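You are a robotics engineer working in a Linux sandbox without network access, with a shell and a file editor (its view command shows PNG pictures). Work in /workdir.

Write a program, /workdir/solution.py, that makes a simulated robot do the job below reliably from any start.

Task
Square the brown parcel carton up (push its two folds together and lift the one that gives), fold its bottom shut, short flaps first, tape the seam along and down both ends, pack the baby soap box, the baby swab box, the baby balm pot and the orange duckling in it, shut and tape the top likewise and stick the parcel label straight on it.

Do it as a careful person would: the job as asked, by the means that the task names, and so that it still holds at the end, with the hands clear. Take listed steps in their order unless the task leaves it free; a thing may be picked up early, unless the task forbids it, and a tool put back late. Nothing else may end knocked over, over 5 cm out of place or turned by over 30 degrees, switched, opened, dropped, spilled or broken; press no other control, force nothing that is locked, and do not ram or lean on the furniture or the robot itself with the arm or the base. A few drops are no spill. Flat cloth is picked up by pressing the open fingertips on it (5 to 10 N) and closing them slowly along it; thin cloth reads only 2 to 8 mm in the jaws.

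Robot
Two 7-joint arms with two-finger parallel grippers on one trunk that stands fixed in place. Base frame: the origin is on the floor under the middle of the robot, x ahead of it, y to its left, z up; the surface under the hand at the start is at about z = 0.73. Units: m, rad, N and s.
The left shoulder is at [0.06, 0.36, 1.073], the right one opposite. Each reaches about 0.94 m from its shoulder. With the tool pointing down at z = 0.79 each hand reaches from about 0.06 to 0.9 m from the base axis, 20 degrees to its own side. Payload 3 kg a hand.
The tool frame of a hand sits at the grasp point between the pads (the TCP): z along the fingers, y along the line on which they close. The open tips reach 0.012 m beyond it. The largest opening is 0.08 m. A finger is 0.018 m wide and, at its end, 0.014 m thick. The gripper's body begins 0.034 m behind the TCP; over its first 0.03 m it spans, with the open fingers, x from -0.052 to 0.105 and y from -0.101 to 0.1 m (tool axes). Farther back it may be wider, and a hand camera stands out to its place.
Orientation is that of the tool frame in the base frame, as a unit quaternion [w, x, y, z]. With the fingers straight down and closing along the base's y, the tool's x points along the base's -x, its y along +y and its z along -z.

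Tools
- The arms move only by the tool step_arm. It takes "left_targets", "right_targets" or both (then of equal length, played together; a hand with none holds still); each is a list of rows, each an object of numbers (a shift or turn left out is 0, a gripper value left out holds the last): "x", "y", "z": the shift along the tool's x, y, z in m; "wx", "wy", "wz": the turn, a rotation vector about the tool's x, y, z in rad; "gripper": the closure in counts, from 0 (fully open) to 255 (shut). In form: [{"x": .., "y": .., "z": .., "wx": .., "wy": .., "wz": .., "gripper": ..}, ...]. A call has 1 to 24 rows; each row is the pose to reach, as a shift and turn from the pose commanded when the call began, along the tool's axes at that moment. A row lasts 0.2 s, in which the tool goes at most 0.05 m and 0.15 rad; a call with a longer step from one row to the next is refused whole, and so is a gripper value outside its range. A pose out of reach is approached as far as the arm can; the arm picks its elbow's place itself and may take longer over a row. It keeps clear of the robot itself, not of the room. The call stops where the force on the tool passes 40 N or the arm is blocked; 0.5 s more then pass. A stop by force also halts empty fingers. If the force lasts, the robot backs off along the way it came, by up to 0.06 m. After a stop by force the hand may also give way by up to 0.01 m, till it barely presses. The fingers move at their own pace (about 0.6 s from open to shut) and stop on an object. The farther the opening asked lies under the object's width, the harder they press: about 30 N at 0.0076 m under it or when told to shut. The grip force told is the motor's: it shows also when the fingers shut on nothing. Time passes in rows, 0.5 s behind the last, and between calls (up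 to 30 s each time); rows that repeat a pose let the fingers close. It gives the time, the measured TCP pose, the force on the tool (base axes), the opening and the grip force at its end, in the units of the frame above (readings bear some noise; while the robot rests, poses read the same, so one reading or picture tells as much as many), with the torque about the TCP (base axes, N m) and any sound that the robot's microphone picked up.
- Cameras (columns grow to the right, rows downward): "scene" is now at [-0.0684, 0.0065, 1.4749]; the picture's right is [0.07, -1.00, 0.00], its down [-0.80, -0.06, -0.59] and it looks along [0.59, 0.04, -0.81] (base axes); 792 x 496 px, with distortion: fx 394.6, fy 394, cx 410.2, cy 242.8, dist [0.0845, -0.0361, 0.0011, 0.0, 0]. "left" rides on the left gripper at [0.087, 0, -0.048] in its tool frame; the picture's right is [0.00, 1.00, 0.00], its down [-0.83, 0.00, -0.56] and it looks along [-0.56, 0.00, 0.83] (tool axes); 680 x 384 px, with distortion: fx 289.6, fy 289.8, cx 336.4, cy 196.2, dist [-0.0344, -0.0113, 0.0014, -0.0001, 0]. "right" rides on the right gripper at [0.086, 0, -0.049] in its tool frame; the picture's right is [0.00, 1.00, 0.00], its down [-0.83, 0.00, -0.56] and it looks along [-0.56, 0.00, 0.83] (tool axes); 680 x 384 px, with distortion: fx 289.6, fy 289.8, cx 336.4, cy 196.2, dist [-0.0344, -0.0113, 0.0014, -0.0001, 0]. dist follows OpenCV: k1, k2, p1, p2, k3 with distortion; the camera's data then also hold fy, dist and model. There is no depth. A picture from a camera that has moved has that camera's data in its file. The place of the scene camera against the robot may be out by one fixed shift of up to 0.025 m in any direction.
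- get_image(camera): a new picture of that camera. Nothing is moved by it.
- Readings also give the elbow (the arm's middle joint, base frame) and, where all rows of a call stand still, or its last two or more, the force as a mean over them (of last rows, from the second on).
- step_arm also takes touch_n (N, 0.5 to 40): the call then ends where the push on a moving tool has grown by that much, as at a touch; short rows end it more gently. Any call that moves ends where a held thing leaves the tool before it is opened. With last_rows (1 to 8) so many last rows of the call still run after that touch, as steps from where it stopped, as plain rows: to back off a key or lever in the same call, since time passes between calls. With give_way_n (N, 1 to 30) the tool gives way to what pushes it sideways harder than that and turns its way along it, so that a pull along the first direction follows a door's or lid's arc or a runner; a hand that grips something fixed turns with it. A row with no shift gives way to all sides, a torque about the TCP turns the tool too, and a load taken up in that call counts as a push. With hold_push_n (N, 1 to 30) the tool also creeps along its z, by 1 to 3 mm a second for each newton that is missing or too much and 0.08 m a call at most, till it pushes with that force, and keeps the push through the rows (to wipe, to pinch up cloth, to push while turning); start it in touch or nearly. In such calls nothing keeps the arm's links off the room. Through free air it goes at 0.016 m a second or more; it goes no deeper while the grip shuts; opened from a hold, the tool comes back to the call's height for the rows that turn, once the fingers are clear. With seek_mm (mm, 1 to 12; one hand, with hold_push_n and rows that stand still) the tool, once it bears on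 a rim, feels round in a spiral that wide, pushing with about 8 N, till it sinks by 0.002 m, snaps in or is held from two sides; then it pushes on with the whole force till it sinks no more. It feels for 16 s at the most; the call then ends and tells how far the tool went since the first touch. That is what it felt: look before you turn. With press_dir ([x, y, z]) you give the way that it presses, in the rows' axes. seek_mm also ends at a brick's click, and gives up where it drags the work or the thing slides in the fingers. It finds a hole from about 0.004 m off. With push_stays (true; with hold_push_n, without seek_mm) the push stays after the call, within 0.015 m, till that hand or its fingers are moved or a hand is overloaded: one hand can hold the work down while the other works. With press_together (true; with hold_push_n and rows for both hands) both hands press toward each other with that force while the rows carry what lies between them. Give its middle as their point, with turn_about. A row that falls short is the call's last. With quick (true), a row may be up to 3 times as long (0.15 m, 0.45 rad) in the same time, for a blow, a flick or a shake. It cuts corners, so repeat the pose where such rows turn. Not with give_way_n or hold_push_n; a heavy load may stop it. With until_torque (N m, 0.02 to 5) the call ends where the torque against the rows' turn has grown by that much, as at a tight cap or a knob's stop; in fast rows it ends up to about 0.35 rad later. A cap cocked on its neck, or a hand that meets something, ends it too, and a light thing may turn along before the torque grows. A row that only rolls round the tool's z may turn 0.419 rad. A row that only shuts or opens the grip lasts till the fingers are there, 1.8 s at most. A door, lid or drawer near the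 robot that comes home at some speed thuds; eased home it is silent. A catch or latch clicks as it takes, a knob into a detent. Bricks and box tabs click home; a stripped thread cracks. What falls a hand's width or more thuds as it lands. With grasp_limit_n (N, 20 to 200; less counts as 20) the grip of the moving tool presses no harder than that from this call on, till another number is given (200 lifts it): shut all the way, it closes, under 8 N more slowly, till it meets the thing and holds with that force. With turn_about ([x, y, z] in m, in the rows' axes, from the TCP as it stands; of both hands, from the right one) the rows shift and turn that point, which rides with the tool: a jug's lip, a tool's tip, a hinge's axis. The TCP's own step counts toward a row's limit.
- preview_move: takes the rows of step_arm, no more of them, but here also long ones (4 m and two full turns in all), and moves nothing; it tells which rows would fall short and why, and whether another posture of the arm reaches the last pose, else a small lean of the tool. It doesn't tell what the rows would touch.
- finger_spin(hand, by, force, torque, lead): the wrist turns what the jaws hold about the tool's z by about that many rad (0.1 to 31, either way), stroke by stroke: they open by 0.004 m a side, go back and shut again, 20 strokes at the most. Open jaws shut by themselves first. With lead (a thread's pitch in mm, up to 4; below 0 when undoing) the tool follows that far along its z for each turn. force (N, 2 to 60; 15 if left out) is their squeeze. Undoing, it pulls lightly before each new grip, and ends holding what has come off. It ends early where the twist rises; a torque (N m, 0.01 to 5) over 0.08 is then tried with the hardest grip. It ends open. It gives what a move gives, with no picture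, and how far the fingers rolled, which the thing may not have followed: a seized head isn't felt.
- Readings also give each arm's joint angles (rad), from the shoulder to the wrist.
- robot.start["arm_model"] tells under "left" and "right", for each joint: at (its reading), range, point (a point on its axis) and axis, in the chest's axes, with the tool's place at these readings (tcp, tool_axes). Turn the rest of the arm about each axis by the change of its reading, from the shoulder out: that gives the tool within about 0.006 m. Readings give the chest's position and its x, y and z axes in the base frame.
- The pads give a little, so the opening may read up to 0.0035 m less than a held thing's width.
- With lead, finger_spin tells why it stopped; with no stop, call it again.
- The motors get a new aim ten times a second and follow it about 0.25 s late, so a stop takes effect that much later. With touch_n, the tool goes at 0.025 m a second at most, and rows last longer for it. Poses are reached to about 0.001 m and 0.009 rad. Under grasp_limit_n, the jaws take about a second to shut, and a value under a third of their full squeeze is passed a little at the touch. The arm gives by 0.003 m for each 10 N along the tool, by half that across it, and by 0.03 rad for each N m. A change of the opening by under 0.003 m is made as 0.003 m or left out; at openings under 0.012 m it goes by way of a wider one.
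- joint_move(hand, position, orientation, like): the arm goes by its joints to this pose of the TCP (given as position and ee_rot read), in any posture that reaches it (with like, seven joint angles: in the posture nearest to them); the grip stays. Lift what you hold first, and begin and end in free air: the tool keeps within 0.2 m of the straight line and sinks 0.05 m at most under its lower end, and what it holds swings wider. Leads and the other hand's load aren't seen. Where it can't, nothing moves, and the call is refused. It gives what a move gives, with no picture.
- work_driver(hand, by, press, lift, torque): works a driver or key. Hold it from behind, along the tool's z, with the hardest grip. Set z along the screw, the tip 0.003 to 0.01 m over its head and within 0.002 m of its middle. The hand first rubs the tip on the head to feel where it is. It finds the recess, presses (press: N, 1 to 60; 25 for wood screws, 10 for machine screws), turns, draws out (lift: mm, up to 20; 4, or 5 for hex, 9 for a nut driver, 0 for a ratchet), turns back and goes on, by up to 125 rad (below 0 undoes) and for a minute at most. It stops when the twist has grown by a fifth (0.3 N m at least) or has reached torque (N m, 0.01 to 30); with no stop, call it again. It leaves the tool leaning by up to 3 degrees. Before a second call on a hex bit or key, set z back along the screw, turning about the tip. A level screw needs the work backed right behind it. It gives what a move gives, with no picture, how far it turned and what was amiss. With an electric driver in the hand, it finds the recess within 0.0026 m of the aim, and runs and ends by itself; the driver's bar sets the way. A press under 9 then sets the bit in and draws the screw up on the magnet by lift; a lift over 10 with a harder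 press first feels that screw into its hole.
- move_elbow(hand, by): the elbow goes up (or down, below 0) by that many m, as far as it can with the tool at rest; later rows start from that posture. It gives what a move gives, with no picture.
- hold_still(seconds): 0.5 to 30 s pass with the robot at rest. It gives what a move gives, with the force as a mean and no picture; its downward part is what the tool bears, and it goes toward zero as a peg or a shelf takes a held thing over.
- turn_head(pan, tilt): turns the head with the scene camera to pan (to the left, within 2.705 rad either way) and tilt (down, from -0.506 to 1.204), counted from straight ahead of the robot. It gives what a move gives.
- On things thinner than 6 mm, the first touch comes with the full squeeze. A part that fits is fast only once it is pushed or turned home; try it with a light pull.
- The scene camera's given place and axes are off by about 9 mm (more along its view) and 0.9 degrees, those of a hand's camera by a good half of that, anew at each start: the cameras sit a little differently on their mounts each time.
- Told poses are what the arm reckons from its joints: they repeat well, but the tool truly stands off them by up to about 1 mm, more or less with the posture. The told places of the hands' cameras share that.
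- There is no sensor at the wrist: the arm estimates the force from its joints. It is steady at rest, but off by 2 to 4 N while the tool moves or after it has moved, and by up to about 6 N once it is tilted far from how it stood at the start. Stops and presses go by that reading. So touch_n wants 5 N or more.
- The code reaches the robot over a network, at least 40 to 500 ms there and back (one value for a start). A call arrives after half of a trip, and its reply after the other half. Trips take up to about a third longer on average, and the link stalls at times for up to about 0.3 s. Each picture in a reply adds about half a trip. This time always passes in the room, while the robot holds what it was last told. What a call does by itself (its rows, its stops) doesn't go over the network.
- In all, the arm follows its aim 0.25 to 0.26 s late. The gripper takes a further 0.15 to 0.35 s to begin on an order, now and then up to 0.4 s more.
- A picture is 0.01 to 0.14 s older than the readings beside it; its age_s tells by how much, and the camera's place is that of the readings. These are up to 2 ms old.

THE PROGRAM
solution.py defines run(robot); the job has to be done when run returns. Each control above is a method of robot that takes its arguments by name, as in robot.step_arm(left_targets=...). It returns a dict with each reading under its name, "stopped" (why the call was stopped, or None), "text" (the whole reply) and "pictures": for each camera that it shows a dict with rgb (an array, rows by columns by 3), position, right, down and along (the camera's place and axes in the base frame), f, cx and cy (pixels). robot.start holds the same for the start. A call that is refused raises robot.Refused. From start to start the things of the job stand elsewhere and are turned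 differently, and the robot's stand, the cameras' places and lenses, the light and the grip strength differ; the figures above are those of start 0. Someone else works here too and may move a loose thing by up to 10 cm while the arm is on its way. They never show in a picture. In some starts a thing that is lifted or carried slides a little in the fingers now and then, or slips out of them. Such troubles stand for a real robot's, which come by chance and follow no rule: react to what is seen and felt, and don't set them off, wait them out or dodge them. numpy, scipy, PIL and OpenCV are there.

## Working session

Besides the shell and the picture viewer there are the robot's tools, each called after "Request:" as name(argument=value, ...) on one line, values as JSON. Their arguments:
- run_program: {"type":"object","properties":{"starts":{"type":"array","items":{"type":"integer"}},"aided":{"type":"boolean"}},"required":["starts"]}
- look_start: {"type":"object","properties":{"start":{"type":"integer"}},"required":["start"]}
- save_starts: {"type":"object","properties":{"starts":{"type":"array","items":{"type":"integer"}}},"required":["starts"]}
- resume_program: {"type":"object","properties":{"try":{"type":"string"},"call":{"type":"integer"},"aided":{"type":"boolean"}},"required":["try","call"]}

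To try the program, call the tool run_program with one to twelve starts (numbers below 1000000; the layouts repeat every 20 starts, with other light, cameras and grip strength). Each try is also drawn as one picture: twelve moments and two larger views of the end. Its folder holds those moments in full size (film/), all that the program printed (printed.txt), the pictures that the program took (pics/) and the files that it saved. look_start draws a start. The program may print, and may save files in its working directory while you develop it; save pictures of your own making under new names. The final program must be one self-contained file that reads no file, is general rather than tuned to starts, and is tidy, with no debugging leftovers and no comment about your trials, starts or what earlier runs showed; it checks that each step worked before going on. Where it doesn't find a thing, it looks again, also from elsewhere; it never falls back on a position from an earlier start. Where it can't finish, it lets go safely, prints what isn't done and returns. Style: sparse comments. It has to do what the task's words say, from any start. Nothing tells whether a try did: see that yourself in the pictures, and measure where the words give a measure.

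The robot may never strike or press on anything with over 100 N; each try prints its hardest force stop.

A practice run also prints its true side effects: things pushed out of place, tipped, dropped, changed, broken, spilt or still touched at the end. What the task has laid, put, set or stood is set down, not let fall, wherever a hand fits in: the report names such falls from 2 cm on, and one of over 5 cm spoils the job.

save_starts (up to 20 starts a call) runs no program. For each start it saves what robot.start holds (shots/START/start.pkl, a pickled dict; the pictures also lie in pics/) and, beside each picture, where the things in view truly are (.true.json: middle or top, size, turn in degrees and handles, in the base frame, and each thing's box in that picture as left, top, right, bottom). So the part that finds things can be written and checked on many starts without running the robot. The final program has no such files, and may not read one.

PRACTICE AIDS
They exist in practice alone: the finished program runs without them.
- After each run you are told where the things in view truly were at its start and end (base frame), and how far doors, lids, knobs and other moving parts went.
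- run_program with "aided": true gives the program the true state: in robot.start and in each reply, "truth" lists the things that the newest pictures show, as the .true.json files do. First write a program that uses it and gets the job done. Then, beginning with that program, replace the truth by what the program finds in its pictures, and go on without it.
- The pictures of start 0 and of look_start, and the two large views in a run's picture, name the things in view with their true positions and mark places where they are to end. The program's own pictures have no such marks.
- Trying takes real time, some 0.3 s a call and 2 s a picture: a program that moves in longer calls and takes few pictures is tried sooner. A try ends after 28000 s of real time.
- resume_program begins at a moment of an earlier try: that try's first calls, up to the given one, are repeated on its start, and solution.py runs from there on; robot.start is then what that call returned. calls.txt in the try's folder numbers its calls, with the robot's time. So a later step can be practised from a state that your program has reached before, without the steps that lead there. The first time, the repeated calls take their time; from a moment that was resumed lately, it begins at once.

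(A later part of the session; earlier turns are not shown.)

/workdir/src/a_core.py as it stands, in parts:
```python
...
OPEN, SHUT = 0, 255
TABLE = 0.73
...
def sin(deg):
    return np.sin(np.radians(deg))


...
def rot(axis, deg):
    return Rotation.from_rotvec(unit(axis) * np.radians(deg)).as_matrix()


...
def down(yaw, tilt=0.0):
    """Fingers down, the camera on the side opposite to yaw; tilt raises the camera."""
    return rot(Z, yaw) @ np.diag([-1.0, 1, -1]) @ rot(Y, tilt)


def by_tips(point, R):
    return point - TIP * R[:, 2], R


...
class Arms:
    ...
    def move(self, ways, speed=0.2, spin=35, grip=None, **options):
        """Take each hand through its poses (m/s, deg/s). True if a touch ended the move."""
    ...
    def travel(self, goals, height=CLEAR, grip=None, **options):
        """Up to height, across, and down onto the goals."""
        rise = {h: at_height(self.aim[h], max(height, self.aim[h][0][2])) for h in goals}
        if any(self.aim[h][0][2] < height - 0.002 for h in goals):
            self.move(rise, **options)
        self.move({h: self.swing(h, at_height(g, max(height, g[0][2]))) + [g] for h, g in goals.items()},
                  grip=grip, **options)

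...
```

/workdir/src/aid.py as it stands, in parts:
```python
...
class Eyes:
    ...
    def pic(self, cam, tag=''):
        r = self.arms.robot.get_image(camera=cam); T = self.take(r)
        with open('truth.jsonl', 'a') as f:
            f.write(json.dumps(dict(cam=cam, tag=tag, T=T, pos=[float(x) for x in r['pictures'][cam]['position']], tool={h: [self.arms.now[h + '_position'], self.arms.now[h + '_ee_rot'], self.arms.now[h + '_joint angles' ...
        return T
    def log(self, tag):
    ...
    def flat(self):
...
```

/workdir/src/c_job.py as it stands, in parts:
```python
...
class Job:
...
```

Request:
run_program(starts=[19], aided=true)

```text
start 19: the program ran to its end; ended at 99 s after 44 calls; force stops 0; side effects: none; picture: runs/059_start19/film.png
truly, at the start (base frame, m): brown parcel carton middle [0.496, -0.112, 0.732], turned 0.0 degrees; baby soap box middle [0.394, 0.339, 0.754], turned 5.0 degrees; brown parcel carton inside top [0.496, -0.162, 0.808], turned 0.0 degrees; baby swab box middle [0.516, 0.272, 0.759], turned 15.0 degrees; baby balm pot middle [0.411, 0.252, 0.758], turned -79.0 degrees; orange duckling middle [0.5, 0.359, 0.761], turned -149.0 degrees; parcel label middle [0.673, 0.147, 0.805], turned -67.0 degrees; brown parcel carton left bottom flap middle [0.466, -0.202, 0.738], turned to 0.0 degrees (shut 90.0, open 0.0); brown parcel carton left wall middle [0.465, -0.112, 0.738], turned to 2.0 degrees (shut 90.0, open 0.0); brown parcel carton front bottom flap middle [0.496, -0.206, 0.732], turned to 0.0 degrees (shut 90.0, open 0.0); brown parcel carton back bottom flap middle [0.646, -0.206, 0.741], turned to 0.0 degrees (shut 90.0, open 0.0); brown parcel carton back wall middle [0.645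, -0.112, 0.741], turned to 178.0 degrees (shut 90.0, open 0.0); brown parcel carton left top flap middle [0.465, -0.022, 0.738], turned to 0.0 degrees (shut 90.0, open 0.0); gift board middle [0.457, 0.307, 0.734], turned -79.0 degrees; brown parcel carton front top flap middle [0.495, -0.018, 0.732], turned to 0.0 degrees (shut 90.0, open 0.0); blue tape gun middle [0.467, -0.401, 0.759], turned -7.0 degrees
truly, at the end (base frame, m): baby soap box middle [0.394, 0.339, 0.754], turned 5.0 degrees; brown parcel carton inside top [0.409, -0.221, 0.808], turned -1.0 degrees; baby swab box middle [0.516, 0.272, 0.759], turned 15.0 degrees; baby balm pot middle [0.411, 0.252, 0.758], turned -79.0 degrees; orange duckling middle [0.5, 0.359, 0.761], turned -149.0 degrees; parcel label middle [0.673, 0.147, 0.805], turned -67.0 degrees; brown parcel carton back wall middle [0.56, -0.174, 0.741], turned to 178.0 degrees (shut 90.0, open 0.0); brown parcel carton back bottom flap middle [0.558, -0.268, 0.741], turned to 0.4 degrees (shut 90.0, open 0.0); brown parcel carton back top flap middle [0.562, -0.08, 0.741], turned to 0.4 degrees (shut 90.0, open 0.0); brown parcel carton left wall middle [0.38, -0.171, 0.738], turned to 2.0 degrees (shut 90.0, open 0.0); brown parcel carton left top flap middle [0.382, -0.081, 0.738], turned to 0.2 degrees (shut 90.0, open 0.0); brown parcel carton left bottom flap middle [0.379, -0.261, 0.738], turned to 0.2 degrees (shut 90.0, open 0.0); brown parcel carton front top flap middle [0.412, -0.077, 0.732], turned to 0.0 degrees (shut 90.0, open 0.0); brown parcel carton front bottom flap middle [0.409, -0.265, 0.732], turned to 0.0 degrees (shut 90.0, open 0.0); parcel leaflet middle [0.914, -0.15, 0.863], turned -98.0 degrees;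 label feeder middle [0.696, 0.158, 0.767], turned -67.0 degrees
truly, parts that move: brown parcel carton left bottom flap turns from 90 (shut) to 0 (open) degrees: 0 at the start, 0 to 0.2 on the way, 0.2 at the end; brown parcel carton left wall turns from 90 (shut) to 0 (open) degrees: 2 at the start, 2 to 2.8 on the way, 2 at the end; brown parcel carton front bottom flap turns from 90 (shut) to 0 (open) degrees: 0 at the start, 0 to 0 on the way, 0 at the end; brown parcel carton back bottom flap turns from 90 (shut) to 0 (open) degrees: 0 at the start, 0 to 0.6 on the way, 0.4 at the end; brown parcel carton back wall turns from 90 (shut) to 0 (open) degrees: 178 at the start, 177.2 to 178 on the way, 178 at the end; brown parcel carton left top flap turns from 90 (shut) to 0 (open) degrees: 0 at the start, 0 to 0.2 on the way, 0.2 at the end; brown parcel carton front top flap turns from 90 (shut) to 0 (open) degrees: 0 at the start, 0 to 0 on the way, 0 at the end; brown parcel carton back top flap turns from 90 (shut) to 0 (open) degrees: 0 at the start, 0 to 0.6 on the way, 0.4 at the end
== plan call 0 t=0
edge 0.2770273317602354 gifts 0.1937104730579347
== gun call 8 t=15
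  gun [0.467, -0.401, 0.759] -7.0 0
STATE (np.float64(0.2770273317602354), array([ 0.477, -0.17 ,  0.   ]), (array([ 0.6009, -0.4678,  0.759 ]), -7.0))
== fetch call 18 t=36
  flat [0.496, -0.112, 0.732] 0.0 0 2.0
== break call 28 t=60
  flat [0.389, -0.169, 0.732] 0.0 0 2.0
  15 baw=178 (0.0, 6) [0.379, -0.22, 0.819] L [-15.6, 1.8, 3.6] 0.0 R [16.3, -3.3, 2.8] 0.08  
  50 baw=177 lw=3 (-1.0, 22) [0.35, -0.221, 0.842] L [-10.0, -2.0, -2.2] 0.0 R [9.5, -1.9, 5.0] 0.08  
== square call 43 t=98
SETBACK square left hand out of reach, approached as far as the arm can: row 1 (row 1: the arm would meet the other arm; short by 0.016 m and 0.0 rad) [0.384, 0.297, 0.827, 2.218, -0.318, 0.745, 1.426] [-2.147, -0.628, 2.311, 1.812, 0.541, 1.197, -1.639] [ 0.2549 -0.149   0.9228] [ 0.6277 -0.1892  0.9092]
  x baw=178 (-1.0, 0) [0.409, -0.221, 0.808] L [1.1, -3.0, -0.1] 0.0 R [0.7, -1.7, 1.9] 0.08
```

```bash
cd /workdir; for r in 016 017 018 019 020 021 022; do echo == $r; head -n 7 runs/${r}_start*/printed.txt | cut -c1-220; done; cat dev/e5.py dev/e8.py
```

```text
== 016
sq t=9 lw=2.0 ([0.496, -0.113, 0.733], 0.0, 1) L [-19.2, -1.4, 1.0] R [17.8, -1.5, 0.6]
a5 t=10 lw=2.0 ([0.496, -0.113, 0.736], 0.0, 2) L [-19.4, -1.5, 0.5] R [19.3, -2.4, 1.4]
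a10 t=12 lw=2.0 ([0.496, -0.113, 0.74], 0.0, 4) L [-19.7, -1.4, 0.8] R [18.7, -2.8, 1.5]
a20 t=14 lw=2.0 ([0.495, -0.113, 0.747], 0.0, 9) L [-21.0, -1.2, 0.7] R [24.4, -2.5, 4.3]
relax t=17 lw=2.0 ([0.489, -0.113, 0.758], 0.0, 11) L [-15.5, -2.6, -6.4] R [16.9, -1.6, 3.7]
  stop: stopped in row 11 (right hand): the force on the tool passed its limit at 43 N (the readin
80 t=20 lw=2.0 ([0.472, -0.114, 0.768], 0.0, 20) L [0.6, -2.9, -1.0] R [1.4, -1.2, -0.3]
== 017
sq t=9 lw=4.2 ([0.496, -0.113, 0.732], 0.0, 0) L [-20.4, 0.9, 2.9] R [23.7, -1.8, 1.6]
a10 t=11 lw=11.8 ([0.496, -0.113, 0.732], 0.0, 0) L [-20.3, 0.4, 1.9] R [21.1, -1.5, 3.0]
a20 t=13 lw=21.7 ([0.496, -0.114, 0.732], 0.0, 0) L [-20.5, 0.1, 1.5] R [20.0, -1.5, 3.8]
relax t=16 lw=33.1 ([0.496, -0.113, 0.736], 0.0, 2) L [-4.1, -2.4, -4.8] R [5.5, -1.1, 1.6]
60 t=20 lw=64.3 ([0.498, -0.112, 0.736], 0.0, 2) L [-2.9, -1.9, -4.8] R [5.8, 0.1, 2.9]
down t=24 lw=22.0 ([0.498, -0.112, 0.736], 0.0, 2) L [-0.1, -2.2, -3.5] R [-1.1, -2.0, 1.5]
rest t=25 lw=22.0 ([0.499, -0.113, 0.735], 0.0, 2) L [0.2, -2.3, -3.0] R [0.1, -0.6, 0.5]
== 018
rest t=25 lw=22.0 ([0.498, -0.112, 0.736], 0.0, 2) L [-0.1, -2.3, -2.2] R [-2.0, -2.5, -0.6]
away t=44 lw=28.4 ([0.503, -0.029, 0.732], -42.0, 0) L [1.6, -1.8, -2.2] R [-0.3, -1.1, 1.7]
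135 t=49 lw=28.4 ([0.503, -0.029, 0.732], -42.0, 0) L [2.8, -1.1, -2.0] R [0.6, -2.0, 2.8]
held t=53 lw=28.4 ([0.503, -0.029, 0.732], -42.0, 0) L [2.9, -1.2, -1.9] R [0.8, -1.7, 2.2]
90 t=58 lw=28.4 ([0.503, -0.029, 0.732], -42.0, 0) L [2.9, -1.5, -2.1] R [-1.5, -1.5, 0.8]
free t=59 lw=28.4 ([0.503, -0.029, 0.732], -42.0, 0) L [2.6, -1.9, -1.6] R [-0.4, -1.4, 0.7]
free t=64 lw=28.4 ([0.503, -0.029, 0.732], -42.0, 0) L [1.4, -1.6, -2.1] R [-0.2, -1.1, 0.4]
== 019
now t=40 lw=79.0 ([0.495, -0.113, 0.737], 0.0, 3) L [-6.1, -2.9, -4.2] R [7.8, -2.8, 24.0]
[ 0.376  -0.1128  0.747 ] [ 0.6143 -0.1122  0.8976] [1.621, 0.768, -0.616, 2.157, -0.88, 0.147, 2.056]
off t=41 lw=77.9 ([0.489, -0.102, 0.739], -4.0, 4) L [-0.1, -4.5, -3.7] R [7.4, -5.4, 20.0]
[ 0.3694 -0.092   0.7524] [ 0.614  -0.1129  0.8958] [1.744, 0.775, -0.73, 2.25, -0.78, 0.072, 2.0]
== 020
sq t=8 lw=2.0  L [-23.5, -1.3, -0.5] R [25.6, -1.1, 0.4]
  stop: stopped in row 14 (right hand): the force on the tool passed its limit at 40 N (the readin
a20 t=12 lw=13.0  L [-5.2, -1.3, -0.6] R [5.3, -1.7, 0.5]
     ['stopped in row 14 (right hand): the force on the tool passed its limit at 40 N (the readings are from after the stop); the commanded pose is now the measured one']
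  !short left 0.014 [0.674, 0.677, 0.279, 2.1, -0.831, 0.403, 1.651] []
relax t=13 lw=13.0  L [-3.2, -2.7, -2.7] R [3.9, -0.9, -0.6]
60 t=17 lw=55.4  L [-3.7, -2.5, -3.7] R [6.8, 0.0, 4.2]
== 021
sq t=9 lw=2.0 ([0.496, -0.113, 0.733], 0.0, 1) L [-21.0, -0.9, -0.2] R [22.9, -0.2, -0.3]
a15 t=11 lw=2.0 ([0.494, -0.113, 0.743], 0.0, 6) L [-23.4, -0.7, 0.4] R [27.4, -1.7, 3.4]
relax t=16 lw=28.7 ([0.495, -0.056, 0.732], 1.0, 0) L [-5.7, -2.2, -3.2] R [6.8, -1.5, 1.5]
50 t=18 lw=48.8 ([0.495, -0.056, 0.732], 1.0, 0) L [-7.0, -1.8, -4.1] R [10.4, -0.7, 6.4]
{'': ([0.497, -0.056, 0.732], None), 'back wall': ([0.641, -0.053, 0.778], 163.6), 'left wall': ([0.464, -0.056, 0.757], 16.4)} 1.0 0
at t=33 lw=16.4 ([0.497, -0.056, 0.732], 1.0, 0) L [0.9, -2.1, -0.9] R [1.0, 0.9, 3.9]
half t=34 lw=18.4 ([0.498, -0.06, 0.738], 1.0, 3) L [0.9, -2.1, -1.3] R [0.4, 1.4, 3.1]
== 022
sq t=8 lw=2.0 ([0.495, -0.114, 0.733], 0.0, 1) L [-22.5, 0.5, 4.1] R [24.9, -0.8, 1.3]
a15 t=11 lw=16.5 ([0.496, -0.114, 0.732], 0.0, 0) L [-22.7, -0.9, 3.3] R [21.5, -0.8, 3.4]
50 t=18 lw=49.0 ([0.495, -0.053, 0.732], 0.0, 0) L [-6.7, -3.7, -1.9] R [9.9, -0.1, 5.9]
{'': ([0.497, -0.053, 0.732], None), 'back wall': ([0.642, -0.053, 0.774], 165.3), 'left wall': ([0.464, -0.053, 0.755], 14.7)} 0.0 0
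pinch t=40 babof=-15.6 ftf=2.2 ltf=-1.7 lw=2.0 ([0.492, -0.074, 0.773], 0.0, 20) L [1.1, -1.5, -1.3] R [0.4, 1.8, 5.2]
0.0058
0.0035
def run(robot):
    b = Bot(robot)
    c=V(0.467,-0.401,0.759); yaw=-7*D; Rg=rot(Z,yaw)
    roller=c+Rg@V(0.141,-0.05,0)
    p=roller+Rg@GRIP; R=Rg@RGT
    b.move('right',p+V(0,0,0.12),R)
    b.move('right',p,R,v=0.03)
    b.grip('right',255,2); print(b.last['right_opening'],b.last['right_grip_force'])
    b.move('right',p+V(0,0,0.15),R,v=0.01)
    b.move('right',*gunpose(V(0.60,-0.112,0.85),0*D),v=0.02,w=0.07); b.wait(0.5);print(b.last['right_wrist_force'],b.last['right_wrist_torque'],b.last['right_opening'],b.last['right_joint angles'])
    b.move('left',*campose(V(0.62,0.14,0.90),V(0.62,-0.11,0.79)))
    b.pic('left');  b.wait(0.5); print(truth(b,'gun'))
    def sh(t): print(t,b.last['right_wrist_force'],b.last['right_wrist_torque'],b.last['right_opening'],b.last['right_position'],b.extra(), truth(b,'back wall')['centre'],truth(b,'gun')['centre'])
    b.move('right',*gunpose(V(0.72,-0.112,0.78),0*D),v=0.02); sh('near')
    for z in (0.76,0.756,0.753,0.750,0.747,0.744):
        b.move('right',*gunpose(V(0.72,-0.112,z),0*D),v=0.02); sh(z)
        if b.last['right_wrist_force'][2]>6: break
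    b.pic('left')
    for x in (0.71,0.70,0.68,0.66,0.63):
        b.move('right',*gunpose(V(x,-0.112,z),0*D),v=0.005); sh(x)
    b.pic('left'); b.pic('scene')
def run(robot):
    b = Bot(robot); C=V(0.549,-0.123,0.9165)
    def pinch(s,a,ph=0,r=0.055):
        R=rot(X,-s*a*D); Q=rot(Z,ph*D)
        return C+Q@(V(0,s*0.076,0)+R@V(0,0,r)),Q@R@down(0)
    def both(a,ph=0): return {'left':[pinch(1,x,ph) for x in a],'right':[pinch(-1,x,ph) for x in a]}
    P={h:[(pinch(s,35)[0]+V(0,-s*0.02,0.09),pinch(s,35)[1]),(pinch(s,35)[0]+V(0,-s*0.02,0.005),pinch(s,35)[1])] for h,s in(('left',1),('right',-1))}
    b.move('right',None,down(70*D))
    b.path(P,{'left':0,'right':0}); b.pic('scene')
    b.path(both([35]),{'left':255,'right':255},v=0.003)
    b.path(both([50,65,80,65,50,40]),w=0.1); b.show('bent')
    ph=-40
    b.path({h:[pinch(s,40,p) for p in range(-5,ph-1,-5)] for h,s in(('left',1),('right',-1))},w=0.08); b.show('turned')
    b.path(both([40,40,40],ph),{'left':100,'right':100})
    b.path(both([40],ph),{'left':100,'right':100})
    Q=rot(Z,ph*D)
    b.path({h:[(b.cmd[h][0]-b.cmd[h][1][:,2]*0.08,b.cmd[h][1])] for h in b.cmd}); cen(b); b.show('free')
    def tip(s,a,r=0.052,up=0,out=0):
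        a=a*D; d=r*np.sin(a)+(0.009 if a>np.pi/2 else -0.009*np.cos(a)**0.5)-out
        R=(down(0) if s<0 else down(np.pi))@rot(Y,-12*D)
        return C+Q@V(s*(0.105-d),0,-0.004+r*np.cos(a)+0.012+0.003+up),Q@R
    H=(('left',-1),('right',1))
    b.path({'left':[(b.cmd['left'][0]+V(-0.1,0.05,0.03),down(ph*D))],'right':[(b.cmd['right'][0]+V(0.1,-0.05,0.03),down(50*D))]})
    b.path({h:[tip(s,0,up=0.08,out=0.02),tip(s,0,out=0.02)] for h,s in H},{'left':255,'right':255}); b.pic('scene');b.pic('left'); b.pic('right')
    for A in ((15,30,45),(60,75),(85,95),(105,115),(125,135)):
        b.path({h:[tip(s,a) for a in A] for h,s in H},v=0.008); b.show(A[-1])
    b.path({h:[tip(s,135,up=0.08),tip(s,135,up=0.16,out=0.1)] for h,s in H},v=0.02); b.pic('scene'); b.wait(0.5); b.show('up')
```

View /workdir/runs/059_start19/film.png

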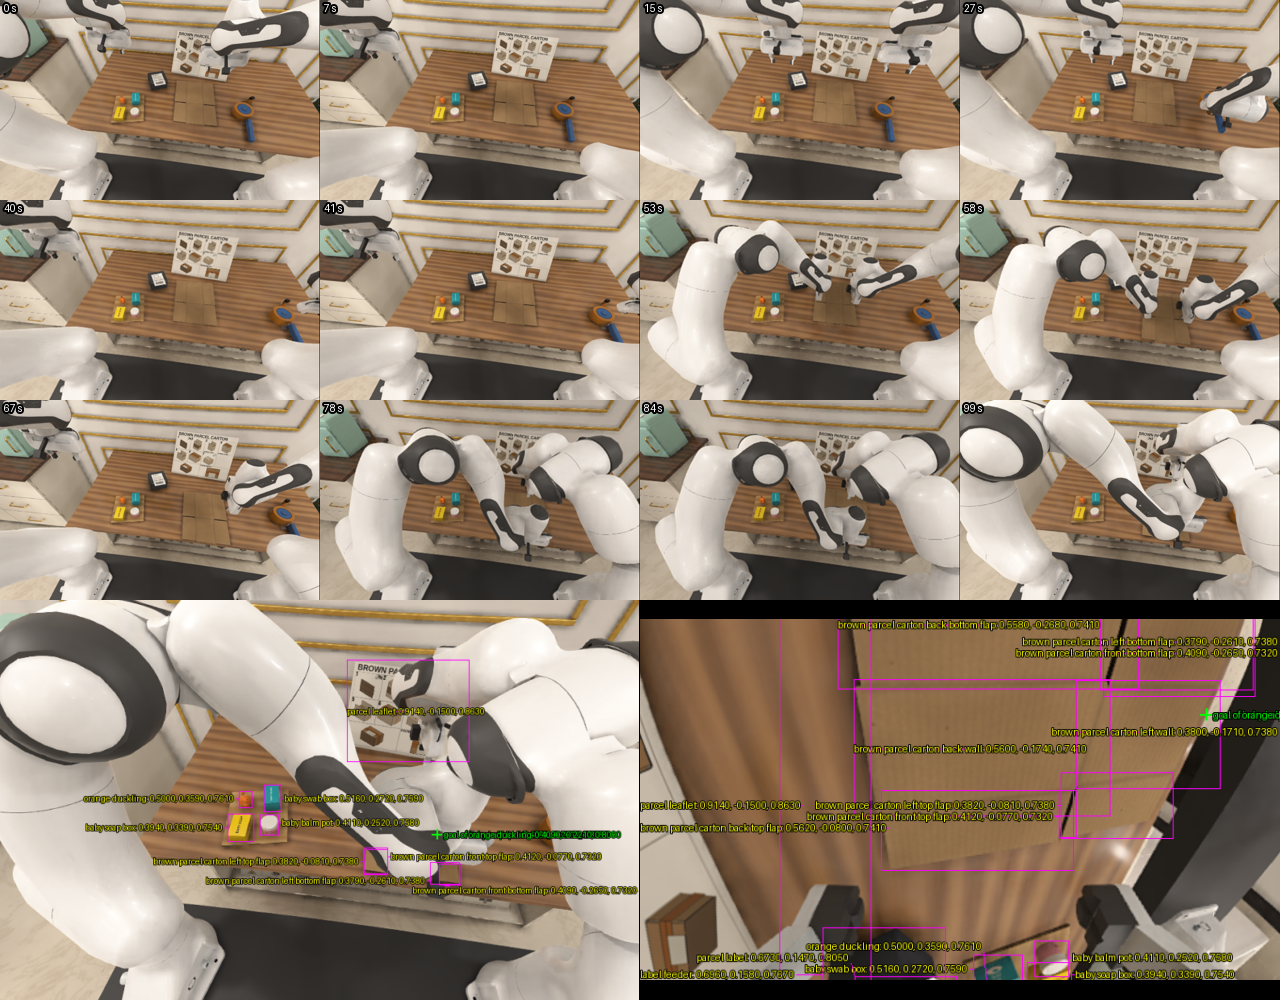

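```bash
cd /workdir; cat > dev/x1.py <<'EOF'
def run(robot):
    job=Job(robot); A=job.arms; E=job.eyes
    E.T['c']=dict(centre=[0.39,-0.17]); flat=E.flat(); print(A.now['right_joint angles'])
    u,n=flat.u,np.cross(Z,flat.u)
    def tips(x,z,t,y):
        R=rot(n,-t)@down(flat.yaw); c=flat.fold+x*u+y*n+(TABLE+z+0.009*abs(sin(t)))*Z
        return by_tips(c,R)
    first=True
    for tn,tf,who in ((5,4,'near'),(0,0,'near'),(8,0,'near'),(5,4,'far'),(5,0,'far'),(5,-8,'far'),(0,-8,'far')):
        def near(g,z=0): return tips(-0.009-g,0.0008+z,tn,0.025)
        def far(g,z=0): return tips(0.369+g,0.0008+z,tf,-0.025)
        if first:
            A.travel({'left':near(0.015,0.03),'right':far(0.015,0.03)},height=0.95,grip=SHUT); print(A.now['left_joint angles'],A.now['right_joint angles']); E.pic('right'); E.pic('left'); first=False
        A.move({'left':near(0.012),'right':far(0.012)},speed=0.05); print(tn,tf,who)
        try:
          for g in (-0.007,-0.012):
            A.move({'left':near(g),'right':far(g)},speed=0.015); E.log(g)
          for z in (0.01,0.025):
            A.move({'left':near(g,z*(who=='near')),'right':far(g,z*(who=='far'))},speed=0.015); E.log(z)
          A.move({'left':near(-0.004,z*(who=='near')),'right':far(-0.004,z*(who=='far'))},speed=0.015)
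          A.move({'left':near(-0.002),'right':far(-0.002)},speed=0.015)
        except Setback as e: print(e)
        A.move({'left':near(0.012),'right':far(0.012)},speed=0.03); E.log('off')
EOF
cat src/a_core.py src/aid.py src/c_job.py dev/x1.py > solution.py
```

```text
(no output)
```

Request:
resume_program(try="059_start19", call=28, aided=true)

```text
start 19: the program ran to its end; ended at 172 s after 65 calls; force stops 0; side effects: none; picture: runs/060_start19/film.png
truly, at the start (base frame, m): brown parcel carton middle [0.496, -0.112, 0.732], turned 0.0 degrees; baby soap box middle [0.394, 0.339, 0.754], turned 5.0 degrees; brown parcel carton inside top [0.496, -0.162, 0.808], turned 0.0 degrees; baby swab box middle [0.516, 0.272, 0.759], turned 15.0 degrees; baby balm pot middle [0.411, 0.252, 0.758], turned -79.0 degrees; orange duckling middle [0.5, 0.359, 0.761], turned -149.0 degrees; parcel label middle [0.673, 0.147, 0.805], turned -67.0 degrees; brown parcel carton left bottom flap middle [0.466, -0.202, 0.738], turned to 0.0 degrees (shut 90.0, open 0.0); brown parcel carton left wall middle [0.465, -0.112, 0.738], turned to 2.0 degrees (shut 90.0, open 0.0); brown parcel carton front bottom flap middle [0.496, -0.206, 0.732], turned to 0.0 degrees (shut 90.0, open 0.0); brown parcel carton back bottom flap middle [0.646, -0.206, 0.741], turned to 0.0 degrees (shut 90.0, open 0.0); brown parcel carton back wall middle [0.645, -0.112, 0.741], turned to 178.0 degrees (shut 90.0, open 0.0); brown parcel carton left top flap middle [0.465, -0.022, 0.738], turned to 0.0 degrees (shut 90.0, open 0.0); gift board middle [0.457, 0.307, 0.734], turned -79.0 degrees; brown parcel carton front top flap middle [0.495, -0.018, 0.732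], turned to 0.0 degrees (shut 90.0, open 0.0); blue tape gun middle [0.467, -0.401, 0.759], turned -7.0 degrees
truly, at the end (base frame, m): brown parcel carton middle [0.391, -0.149, 0.732], turned -5.0 degrees; baby soap box middle [0.394, 0.339, 0.754], turned 5.0 degrees; baby swab box middle [0.516, 0.272, 0.759], turned 15.0 degrees; baby balm pot middle [0.411, 0.252, 0.758], turned -79.0 degrees; orange duckling middle [0.5, 0.359, 0.761], turned -149.0 degrees; brown parcel carton left wall middle [0.361, -0.146, 0.738], turned to 2.0 degrees (shut 90.0, open 0.0); brown parcel carton left bottom flap middle [0.353, -0.235, 0.738], turned to 0.0 degrees (shut 90.0, open 0.0); brown parcel carton back wall middle [0.54, -0.162, 0.741], turned to 178.0 degrees (shut 90.0, open 0.0); brown parcel carton left top flap middle [0.369, -0.056, 0.738], turned to 0.0 degrees (shut 90.0, open 0.0); brown parcel carton back bottom flap middle [0.532, -0.255, 0.741], turned to 0.5 degrees (shut 90.0, open 0.0); brown parcel carton front bottom flap middle [0.383, -0.242, 0.732], turned to 0.0 degrees (shut 90.0, open 0.0); brown parcel carton front top flap middle [0.399, -0.055, 0.732], turned to 0.0 degrees (shut 90.0, open 0.0); brown parcel carton back top flap middle [0.549, -0.068, 0.741], turned to 0.5 degrees (shut 90.0, open 0.0); parcel leaflet middle [0.914, -0.15, 0.863], turned -98.0 degrees; label feeder middle [0.696, 0.158, 0.767], turned -67.0 degrees; green mill leg middle [0.6, -0.306, 0.373], turned -90.0 degrees
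truly, parts that move: brown parcel carton left bottom flap turns from 90 (shut) to 0 (open) degrees: 0 at the start, 0 to 0 on the way, 0 at the end; brown parcel carton left wall turns from 90 (shut) to 0 (open) degrees: 2 at the start, 2 to 14 on the way, 2 at the end; brown parcel carton front bottom flap turns from 90 (shut) to 0 (open) degrees: 0 at the start, 0 to 0 on the way, 0 at the end; brown parcel carton back bottom flap turns from 90 (shut) to 0 (open) degrees: 0 at the start, 0 to 0.6 on the way, 0.5 at the end; brown parcel carton back wall turns from 90 (shut) to 0 (open) degrees: 178 at the start, 166 to 178 on the way, 178 at the end; brown parcel carton left top flap turns from 90 (shut) to 0 (open) degrees: 0 at the start, 0 to 0 on the way, 0 at the end; brown parcel carton front top flap turns from 90 (shut) to 0 (open) degrees: 0 at the start, 0 to 0 on the way, 0 at the end; brown parcel carton back top flap turns from 90 (shut) to 0 (open) degrees: 0 at the start, 0 to 0.6 on the way, 0.5 at the end
, 0.809] L [-13.4, -0.9, -1.3] 0.0 R [14.0, -2.0, 1.1] 0.0  
  -0.012 baw=177 lw=3 (-5.0, 0) [0.385, -0.199, 0.808] L [-22.3, -0.5, -0.7] 0.0 R [24.6, -3.4, 0.9] 0.0  
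  0.01 baw=174 lw=6 (-5.0, 3) [0.388, -0.199, 0.813] L [-22.8, -0.6, -1.4] 0.0 R [24.8, -3.0, 0.1] 0.0  
  0.025 baw=170 lw=10 (-5.0, 7) [0.394, -0.2, 0.82] L [-23.0, 0.9, -0.6] 0.0 R [24.6, -3.2, -0.3] 0.0  
  off baw=178 (-5.0, 0) [0.386, -0.198, 0.808] L [-0.5, -2.1, -1.6] 0.0 R [0.6, -1.4, 1.0] 0.0  
5 4 far
  -0.007 baw=178 (-5.0, 0) [0.385, -0.199, 0.809] L [-11.4, -2.0, 1.4] 0.0 R [14.5, -2.2, -0.3] 0.0  
  -0.012 baw=178 (-5.0, 1) [0.384, -0.199, 0.81] L [-21.7, 0.4, 3.3] 0.0 R [25.7, -3.2, 0.8] 0.0  
  0.01 baw=173 lw=7 (-5.0, 0) [0.385, -0.2, 0.808] L [-21.4, 0.0, 3.1] 0.0 R [24.3, -4.6, 1.3] 0.0  
  0.025 baw=167 lw=13 (-5.0, 0) [0.386, -0.2, 0.808] L [-19.0, -1.3, 2.7] 0.0 R [21.4, -3.6, 1.8] 0.0  
  off baw=178 (-5.0, 0) [0.386, -0.198, 0.808] L [0.3, -1.5, -2.7] 0.0 R [0.2, 0.2, 1.7] 0.0  
5 0 far
  -0.007 baw=178 (-5.0, 0) [0.385, -0.199, 0.809] L [-13.0, -2.5, 1.6] 0.0 R [14.5, -2.7, 0.4] 0.0  
  -0.012 baw=178 (-5.0, 1) [0.384, -0.199, 0.81] L [-23.8, 0.2, 3.1] 0.0 R [26.9, -4.1, 1.2] 0.0  
  0.01 baw=173 lw=7 (-5.0, 0) [0.385, -0.199, 0.808] L [-23.0, -0.3, 2.7] 0.0 R [23.6, -4.3, 1.8] 0.0  
  0.025 baw=166 lw=14 (-5.0, 0) [0.387, -0.2, 0.808] L [-20.5, -1.3, 1.9] 0.0 R [19.0, -3.2, 1.8] 0.0  
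  off baw=178 (-5.0, 0) [0.386, -0.199, 0.808] L [0.9, -1.1, -1.7] 0.0 R [-1.4, -1.7, 2.9] 0.0  
5 -8 far
  -0.007 baw=178 (-5.0, 0) [0.386, -0.199, 0.809] L [-9.9, 0.3, 0.6] 0.0 R [12.0, -1.8, 1.0] 0.0  
  -0.012 baw=178 (-5.0, 1) [0.385, -0.2, 0.81] L [-21.6, 1.3, 2.1] 0.0 R [22.9, -2.7, 0.7] 0.0  
  0.01 baw=178 (-5.0, 2) [0.382, -0.199, 0.813] L [-22.2, 1.6, 2.5] 0.0 R [21.5, -3.6, 1.1] 0.0  
  0.025 baw=178 (-5.0, 5) [0.379, -0.199, 0.817] L [-21.1, 1.6, 1.8] 0.0 R [20.9, -3.9, 2.0] 0.0  
  off baw=178 (-5.0, 0) [0.387, -0.198, 0.808] L [0.9, -1.9, -1.9] 0.0 R [-1.6, -2.5, 1.7] 0.0  
0 -8 far
  -0.007 baw=178 (-5.0, 0) [0.385, -0.198, 0.809] L [-14.0, 1.3, 1.3] 0.0 R [11.2, -2.4, 0.5] 0.0  
  -0.012 baw=178 (-5.0, 1) [0.384, -0.198, 0.81] L [-24.0, 1.3, -1.4] 0.0 R [22.6, -4.8, 1.3] 0.0  
  0.01 baw=178 (-5.0, 2) [0.382, -0.198, 0.812] L [-23.8, 1.2, -1.5] 0.0 R [20.9, -4.0, 0.7] 0.0  
  0.025 baw=178 (-5.0, 5) [0.379, -0.198, 0.817] L [-23.7, 0.7, -2.2] 0.0 R [19.2, -3.3, 1.5] 0.0  
  off baw=178 (-5.0, 0) [0.387, -0.198, 0.808] L [1.3, -1.1, -0.8] 0.0 R [-0.7, -1.1, 1.1] 0.0
```

```bash
cd /workdir; ls; cat mk.sh; cat src/a_core.py
```

```text
__pycache__
dev
mk.sh
pics
runs
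shots
solution.py
src
start0
#!/bin/bash
# mk.sh FIRST LAST [STATE]
cd /workdir/src
{ cat a_core.py aid.py c_job.py; echo "FIRST='$1'; LAST='$2'; array=np.array; STATE=${3:-None}"; cat d_run.py; } > ../solution.py
python3 -m py_compile ../solution.py
"""Set up a flat carton, tape it, pack four gifts, tape it shut and label it."""
import itertools

import cv2
import numpy as np
from scipy import ndimage
from scipy.optimize import least_squares
from scipy.spatial.transform import Rotation

X, Y, Z = np.eye(3)
SIDE = {'left': 1, 'right': -1}
OPEN, SHUT = 0, 255
TABLE = 0.73
TIP = 0.012                     # fingertips beyond the TCP
CLEAR = 1.08                    # TCP height at which a hand passes over everything


class Setback(Exception):
    """A step did not go as planned."""


def vec(*a):
    return np.array(a, float)


def unit(v):
    return v / np.linalg.norm(v)


def sin(deg):
    return np.sin(np.radians(deg))


def cos(deg):
    return np.cos(np.radians(deg))


def bearing(v):
    return np.degrees(np.arctan2(v[1], v[0]))


def wrap(deg, about=0.0, period=360.0):
    return about + (deg - about + period / 2) % period - period / 2


def rot(axis, deg):
    return Rotation.from_rotvec(unit(axis) * np.radians(deg)).as_matrix()


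def frame(z, x):
    z = unit(z)
    x = unit(x - z * (x @ z))
    return np.column_stack([x, np.cross(z, x), z])


def down(yaw, tilt=0.0):
    """Fingers down, the camera on the side opposite to yaw; tilt raises the camera."""
    return rot(Z, yaw) @ np.diag([-1.0, 1, -1]) @ rot(Y, tilt)


def by_tips(point, R):
    return point - TIP * R[:, 2], R


def shifted(pose, by):
    return pose[0] + by, pose[1]


def at_height(pose, z):
    return vec(pose[0][0], pose[0][1], z), pose[1]


def counts(opening):
    return int(np.clip(255 * (1 - opening / 0.08), OPEN, SHUT))


def yaw_and_lean(R):
    axis = np.cross(-Z, R[:, 2])
    lean = axis * np.arccos(np.clip(-R[2, 2], -1, 1)) / max(np.linalg.norm(axis), 1e-9)
    return bearing(-(Rotation.from_rotvec(-lean).as_matrix() @ R)[:, 0]), lean


class Arms:
    """Moves in the base frame. A pose is (position, rotation matrix)."""

    def __init__(self, robot):
        self.robot = robot
        self.now = robot.start
        self.aim = {h: self.pose(h) for h in SIDE}
        self.heard = ''

    def pose(self, hand):
        w, x, y, z = self.now[hand + '_ee_rot']
        return vec(*self.now[hand + '_position']), Rotation.from_quat([x, y, z, w]).as_matrix()

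    def force(self, hand):
        return vec(*self.now[hand + '_wrist_force'])

    def opening(self, hand):
        return self.now[hand + '_opening']

    def note(self, reply):
        self.now = reply
        self.heard += ''.join(line for line in reply['text'].split('\n') if line.startswith('heard'))

    def wait(self, seconds=0.5):
        self.note(self.robot.hold_still(seconds=seconds))

    def grip(self, hand, value, limit=200):
        self.note(self.robot.step_arm(**{hand + '_targets': [{'gripper': value}] * 2}, grasp_limit_n=limit))
        return self.opening(hand)

    def move(self, ways, speed=0.2, spin=35, grip=None, **options):
        """Take each hand through its poses (m/s, deg/s). True if a touch ended the move."""
        ways = {h: w if isinstance(w, list) else [w] for h, w in ways.items()}
        rows = {h: [] for h in ways}
        last = dict(self.aim)
        for poses in zip(*ways.values()):
            steps = {h: (p - last[h][0], Rotation.from_matrix(last[h][1].T @ R).as_rotvec())
                     for h, (p, R) in zip(ways, poses)}
            seconds = max(max(np.linalg.norm(d) / speed, np.linalg.norm(r) / np.radians(spin))
                          for d, r in steps.values())
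            n = max(1, int(np.ceil(seconds / 0.2 - 1e-6)))
            for h, (d, r) in steps.items():
                p, R = last[h]
                rows[h] += [(p + d * i / n, R @ Rotation.from_rotvec(r * i / n).as_matrix()) for i in range(1, n + 1)]
                last[h] = rows[h][-1]
        for first in range(0, len(next(iter(rows.values()))), 24):
            part = {h: r[first:first + 24] for h, r in rows.items()}
            targets = {h + '_targets': [self.row(h, pose, grip) for pose in r] for h, r in part.items()}
            self.note(self.robot.step_arm(**targets, **options))
            short = 'out of reach' in self.now['text']
            for h in ways:
                self.aim[h] = self.pose(h) if short or self.now['stopped'] else part[h][-1]
            if short:
                raise Setback(next(line for line in self.now['text'].split('\n') if 'out of reach' in line))
            if self.now['stopped']:
                if 'touch_n' in options and 'as was asked' in self.now['stopped']:
                    return True
                raise Setback(self.now['stopped'])
        return False

    def row(self, hand, pose, grip):
        p, R = self.aim[hand]
        step = np.r_[R.T @ (pose[0] - p), Rotation.from_matrix(R.T @ pose[1]).as_rotvec()]
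        row = dict(zip(('x', 'y', 'z', 'wx', 'wy', 'wz'), map(float, step)))
        value = grip.get(hand) if isinstance(grip, dict) else grip
        return row if value is None else dict(row, gripper=value)

    def swing(self, hand, pose, yaw=None):
        """Poses that lead to pose without winding the wrist past its stops."""
        (p0, R0), (p1, R1) = self.aim[hand], pose
        (y0, lean0), (y1, lean1) = yaw_and_lean(R0), yaw_and_lean(R1)
        s = SIDE[hand]
        y0 = wrap(y0, self.azimuth(hand, p0) + s * np.degrees(self.now[hand + '_joint angles'][6]))
        y1 = wrap(y1, self.azimuth(hand, p1) - s * 45 if yaw is None else yaw)
        return [(p0 + (p1 - p0) * f, Rotation.from_rotvec(lean0 + (lean1 - lean0) * f).as_matrix()
                 @ down(y0 + (y1 - y0) * f)) for f in np.linspace(0, 1, 7)[1:]]

    @staticmethod
    def azimuth(hand, p):
        return bearing(p - vec(0.06, 0.36 * SIDE[hand], 0))

    def travel(self, goals, height=CLEAR, grip=None, **options):
        """Up to height, across, and down onto the goals."""
        rise = {h: at_height(self.aim[h], max(height, self.aim[h][0][2])) for h in goals}
        if any(self.aim[h][0][2] < height - 0.002 for h in goals):
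            self.move(rise, **options)
        self.move({h: self.swing(h, at_height(g, max(height, g[0][2]))) + [g] for h, g in goals.items()},
                  grip=grip, **options)

    def fly(self, hand, pose, like):
        """Go by the joints, through free air, into the posture nearest to like."""
        x, y, z, w = map(float, Rotation.from_matrix(pose[1]).as_quat())
        try:
            self.note(self.robot.joint_move(hand=hand, position=[float(c) for c in pose[0]],
                                            orientation=[w, x, y, z], like=list(like)))
        except self.robot.Refused as refusal:
            raise Setback(str(refusal))
        self.aim[hand] = self.pose(hand) if self.now['stopped'] else pose
        if self.now['stopped']:
            raise Setback(self.now['stopped'])

    def rest(self, *hands, grip=OPEN):
        """Lift the hands away to the sides, into an easy posture."""
        hands = hands or tuple(SIDE)
        goals = {h: (vec(0.42, 0.5 if h == 'left' else -0.62, 1.12), down(0)) for h in hands}
        self.travel(goals, grip=grip)
        for h in hands:
            if abs(self.now[h + '_joint angles'][2]) > 0.3:
                self.fly(h, goals[h], (-0.45, -0.3, 0, 2.35, 0, 1.1, -0.45))
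```

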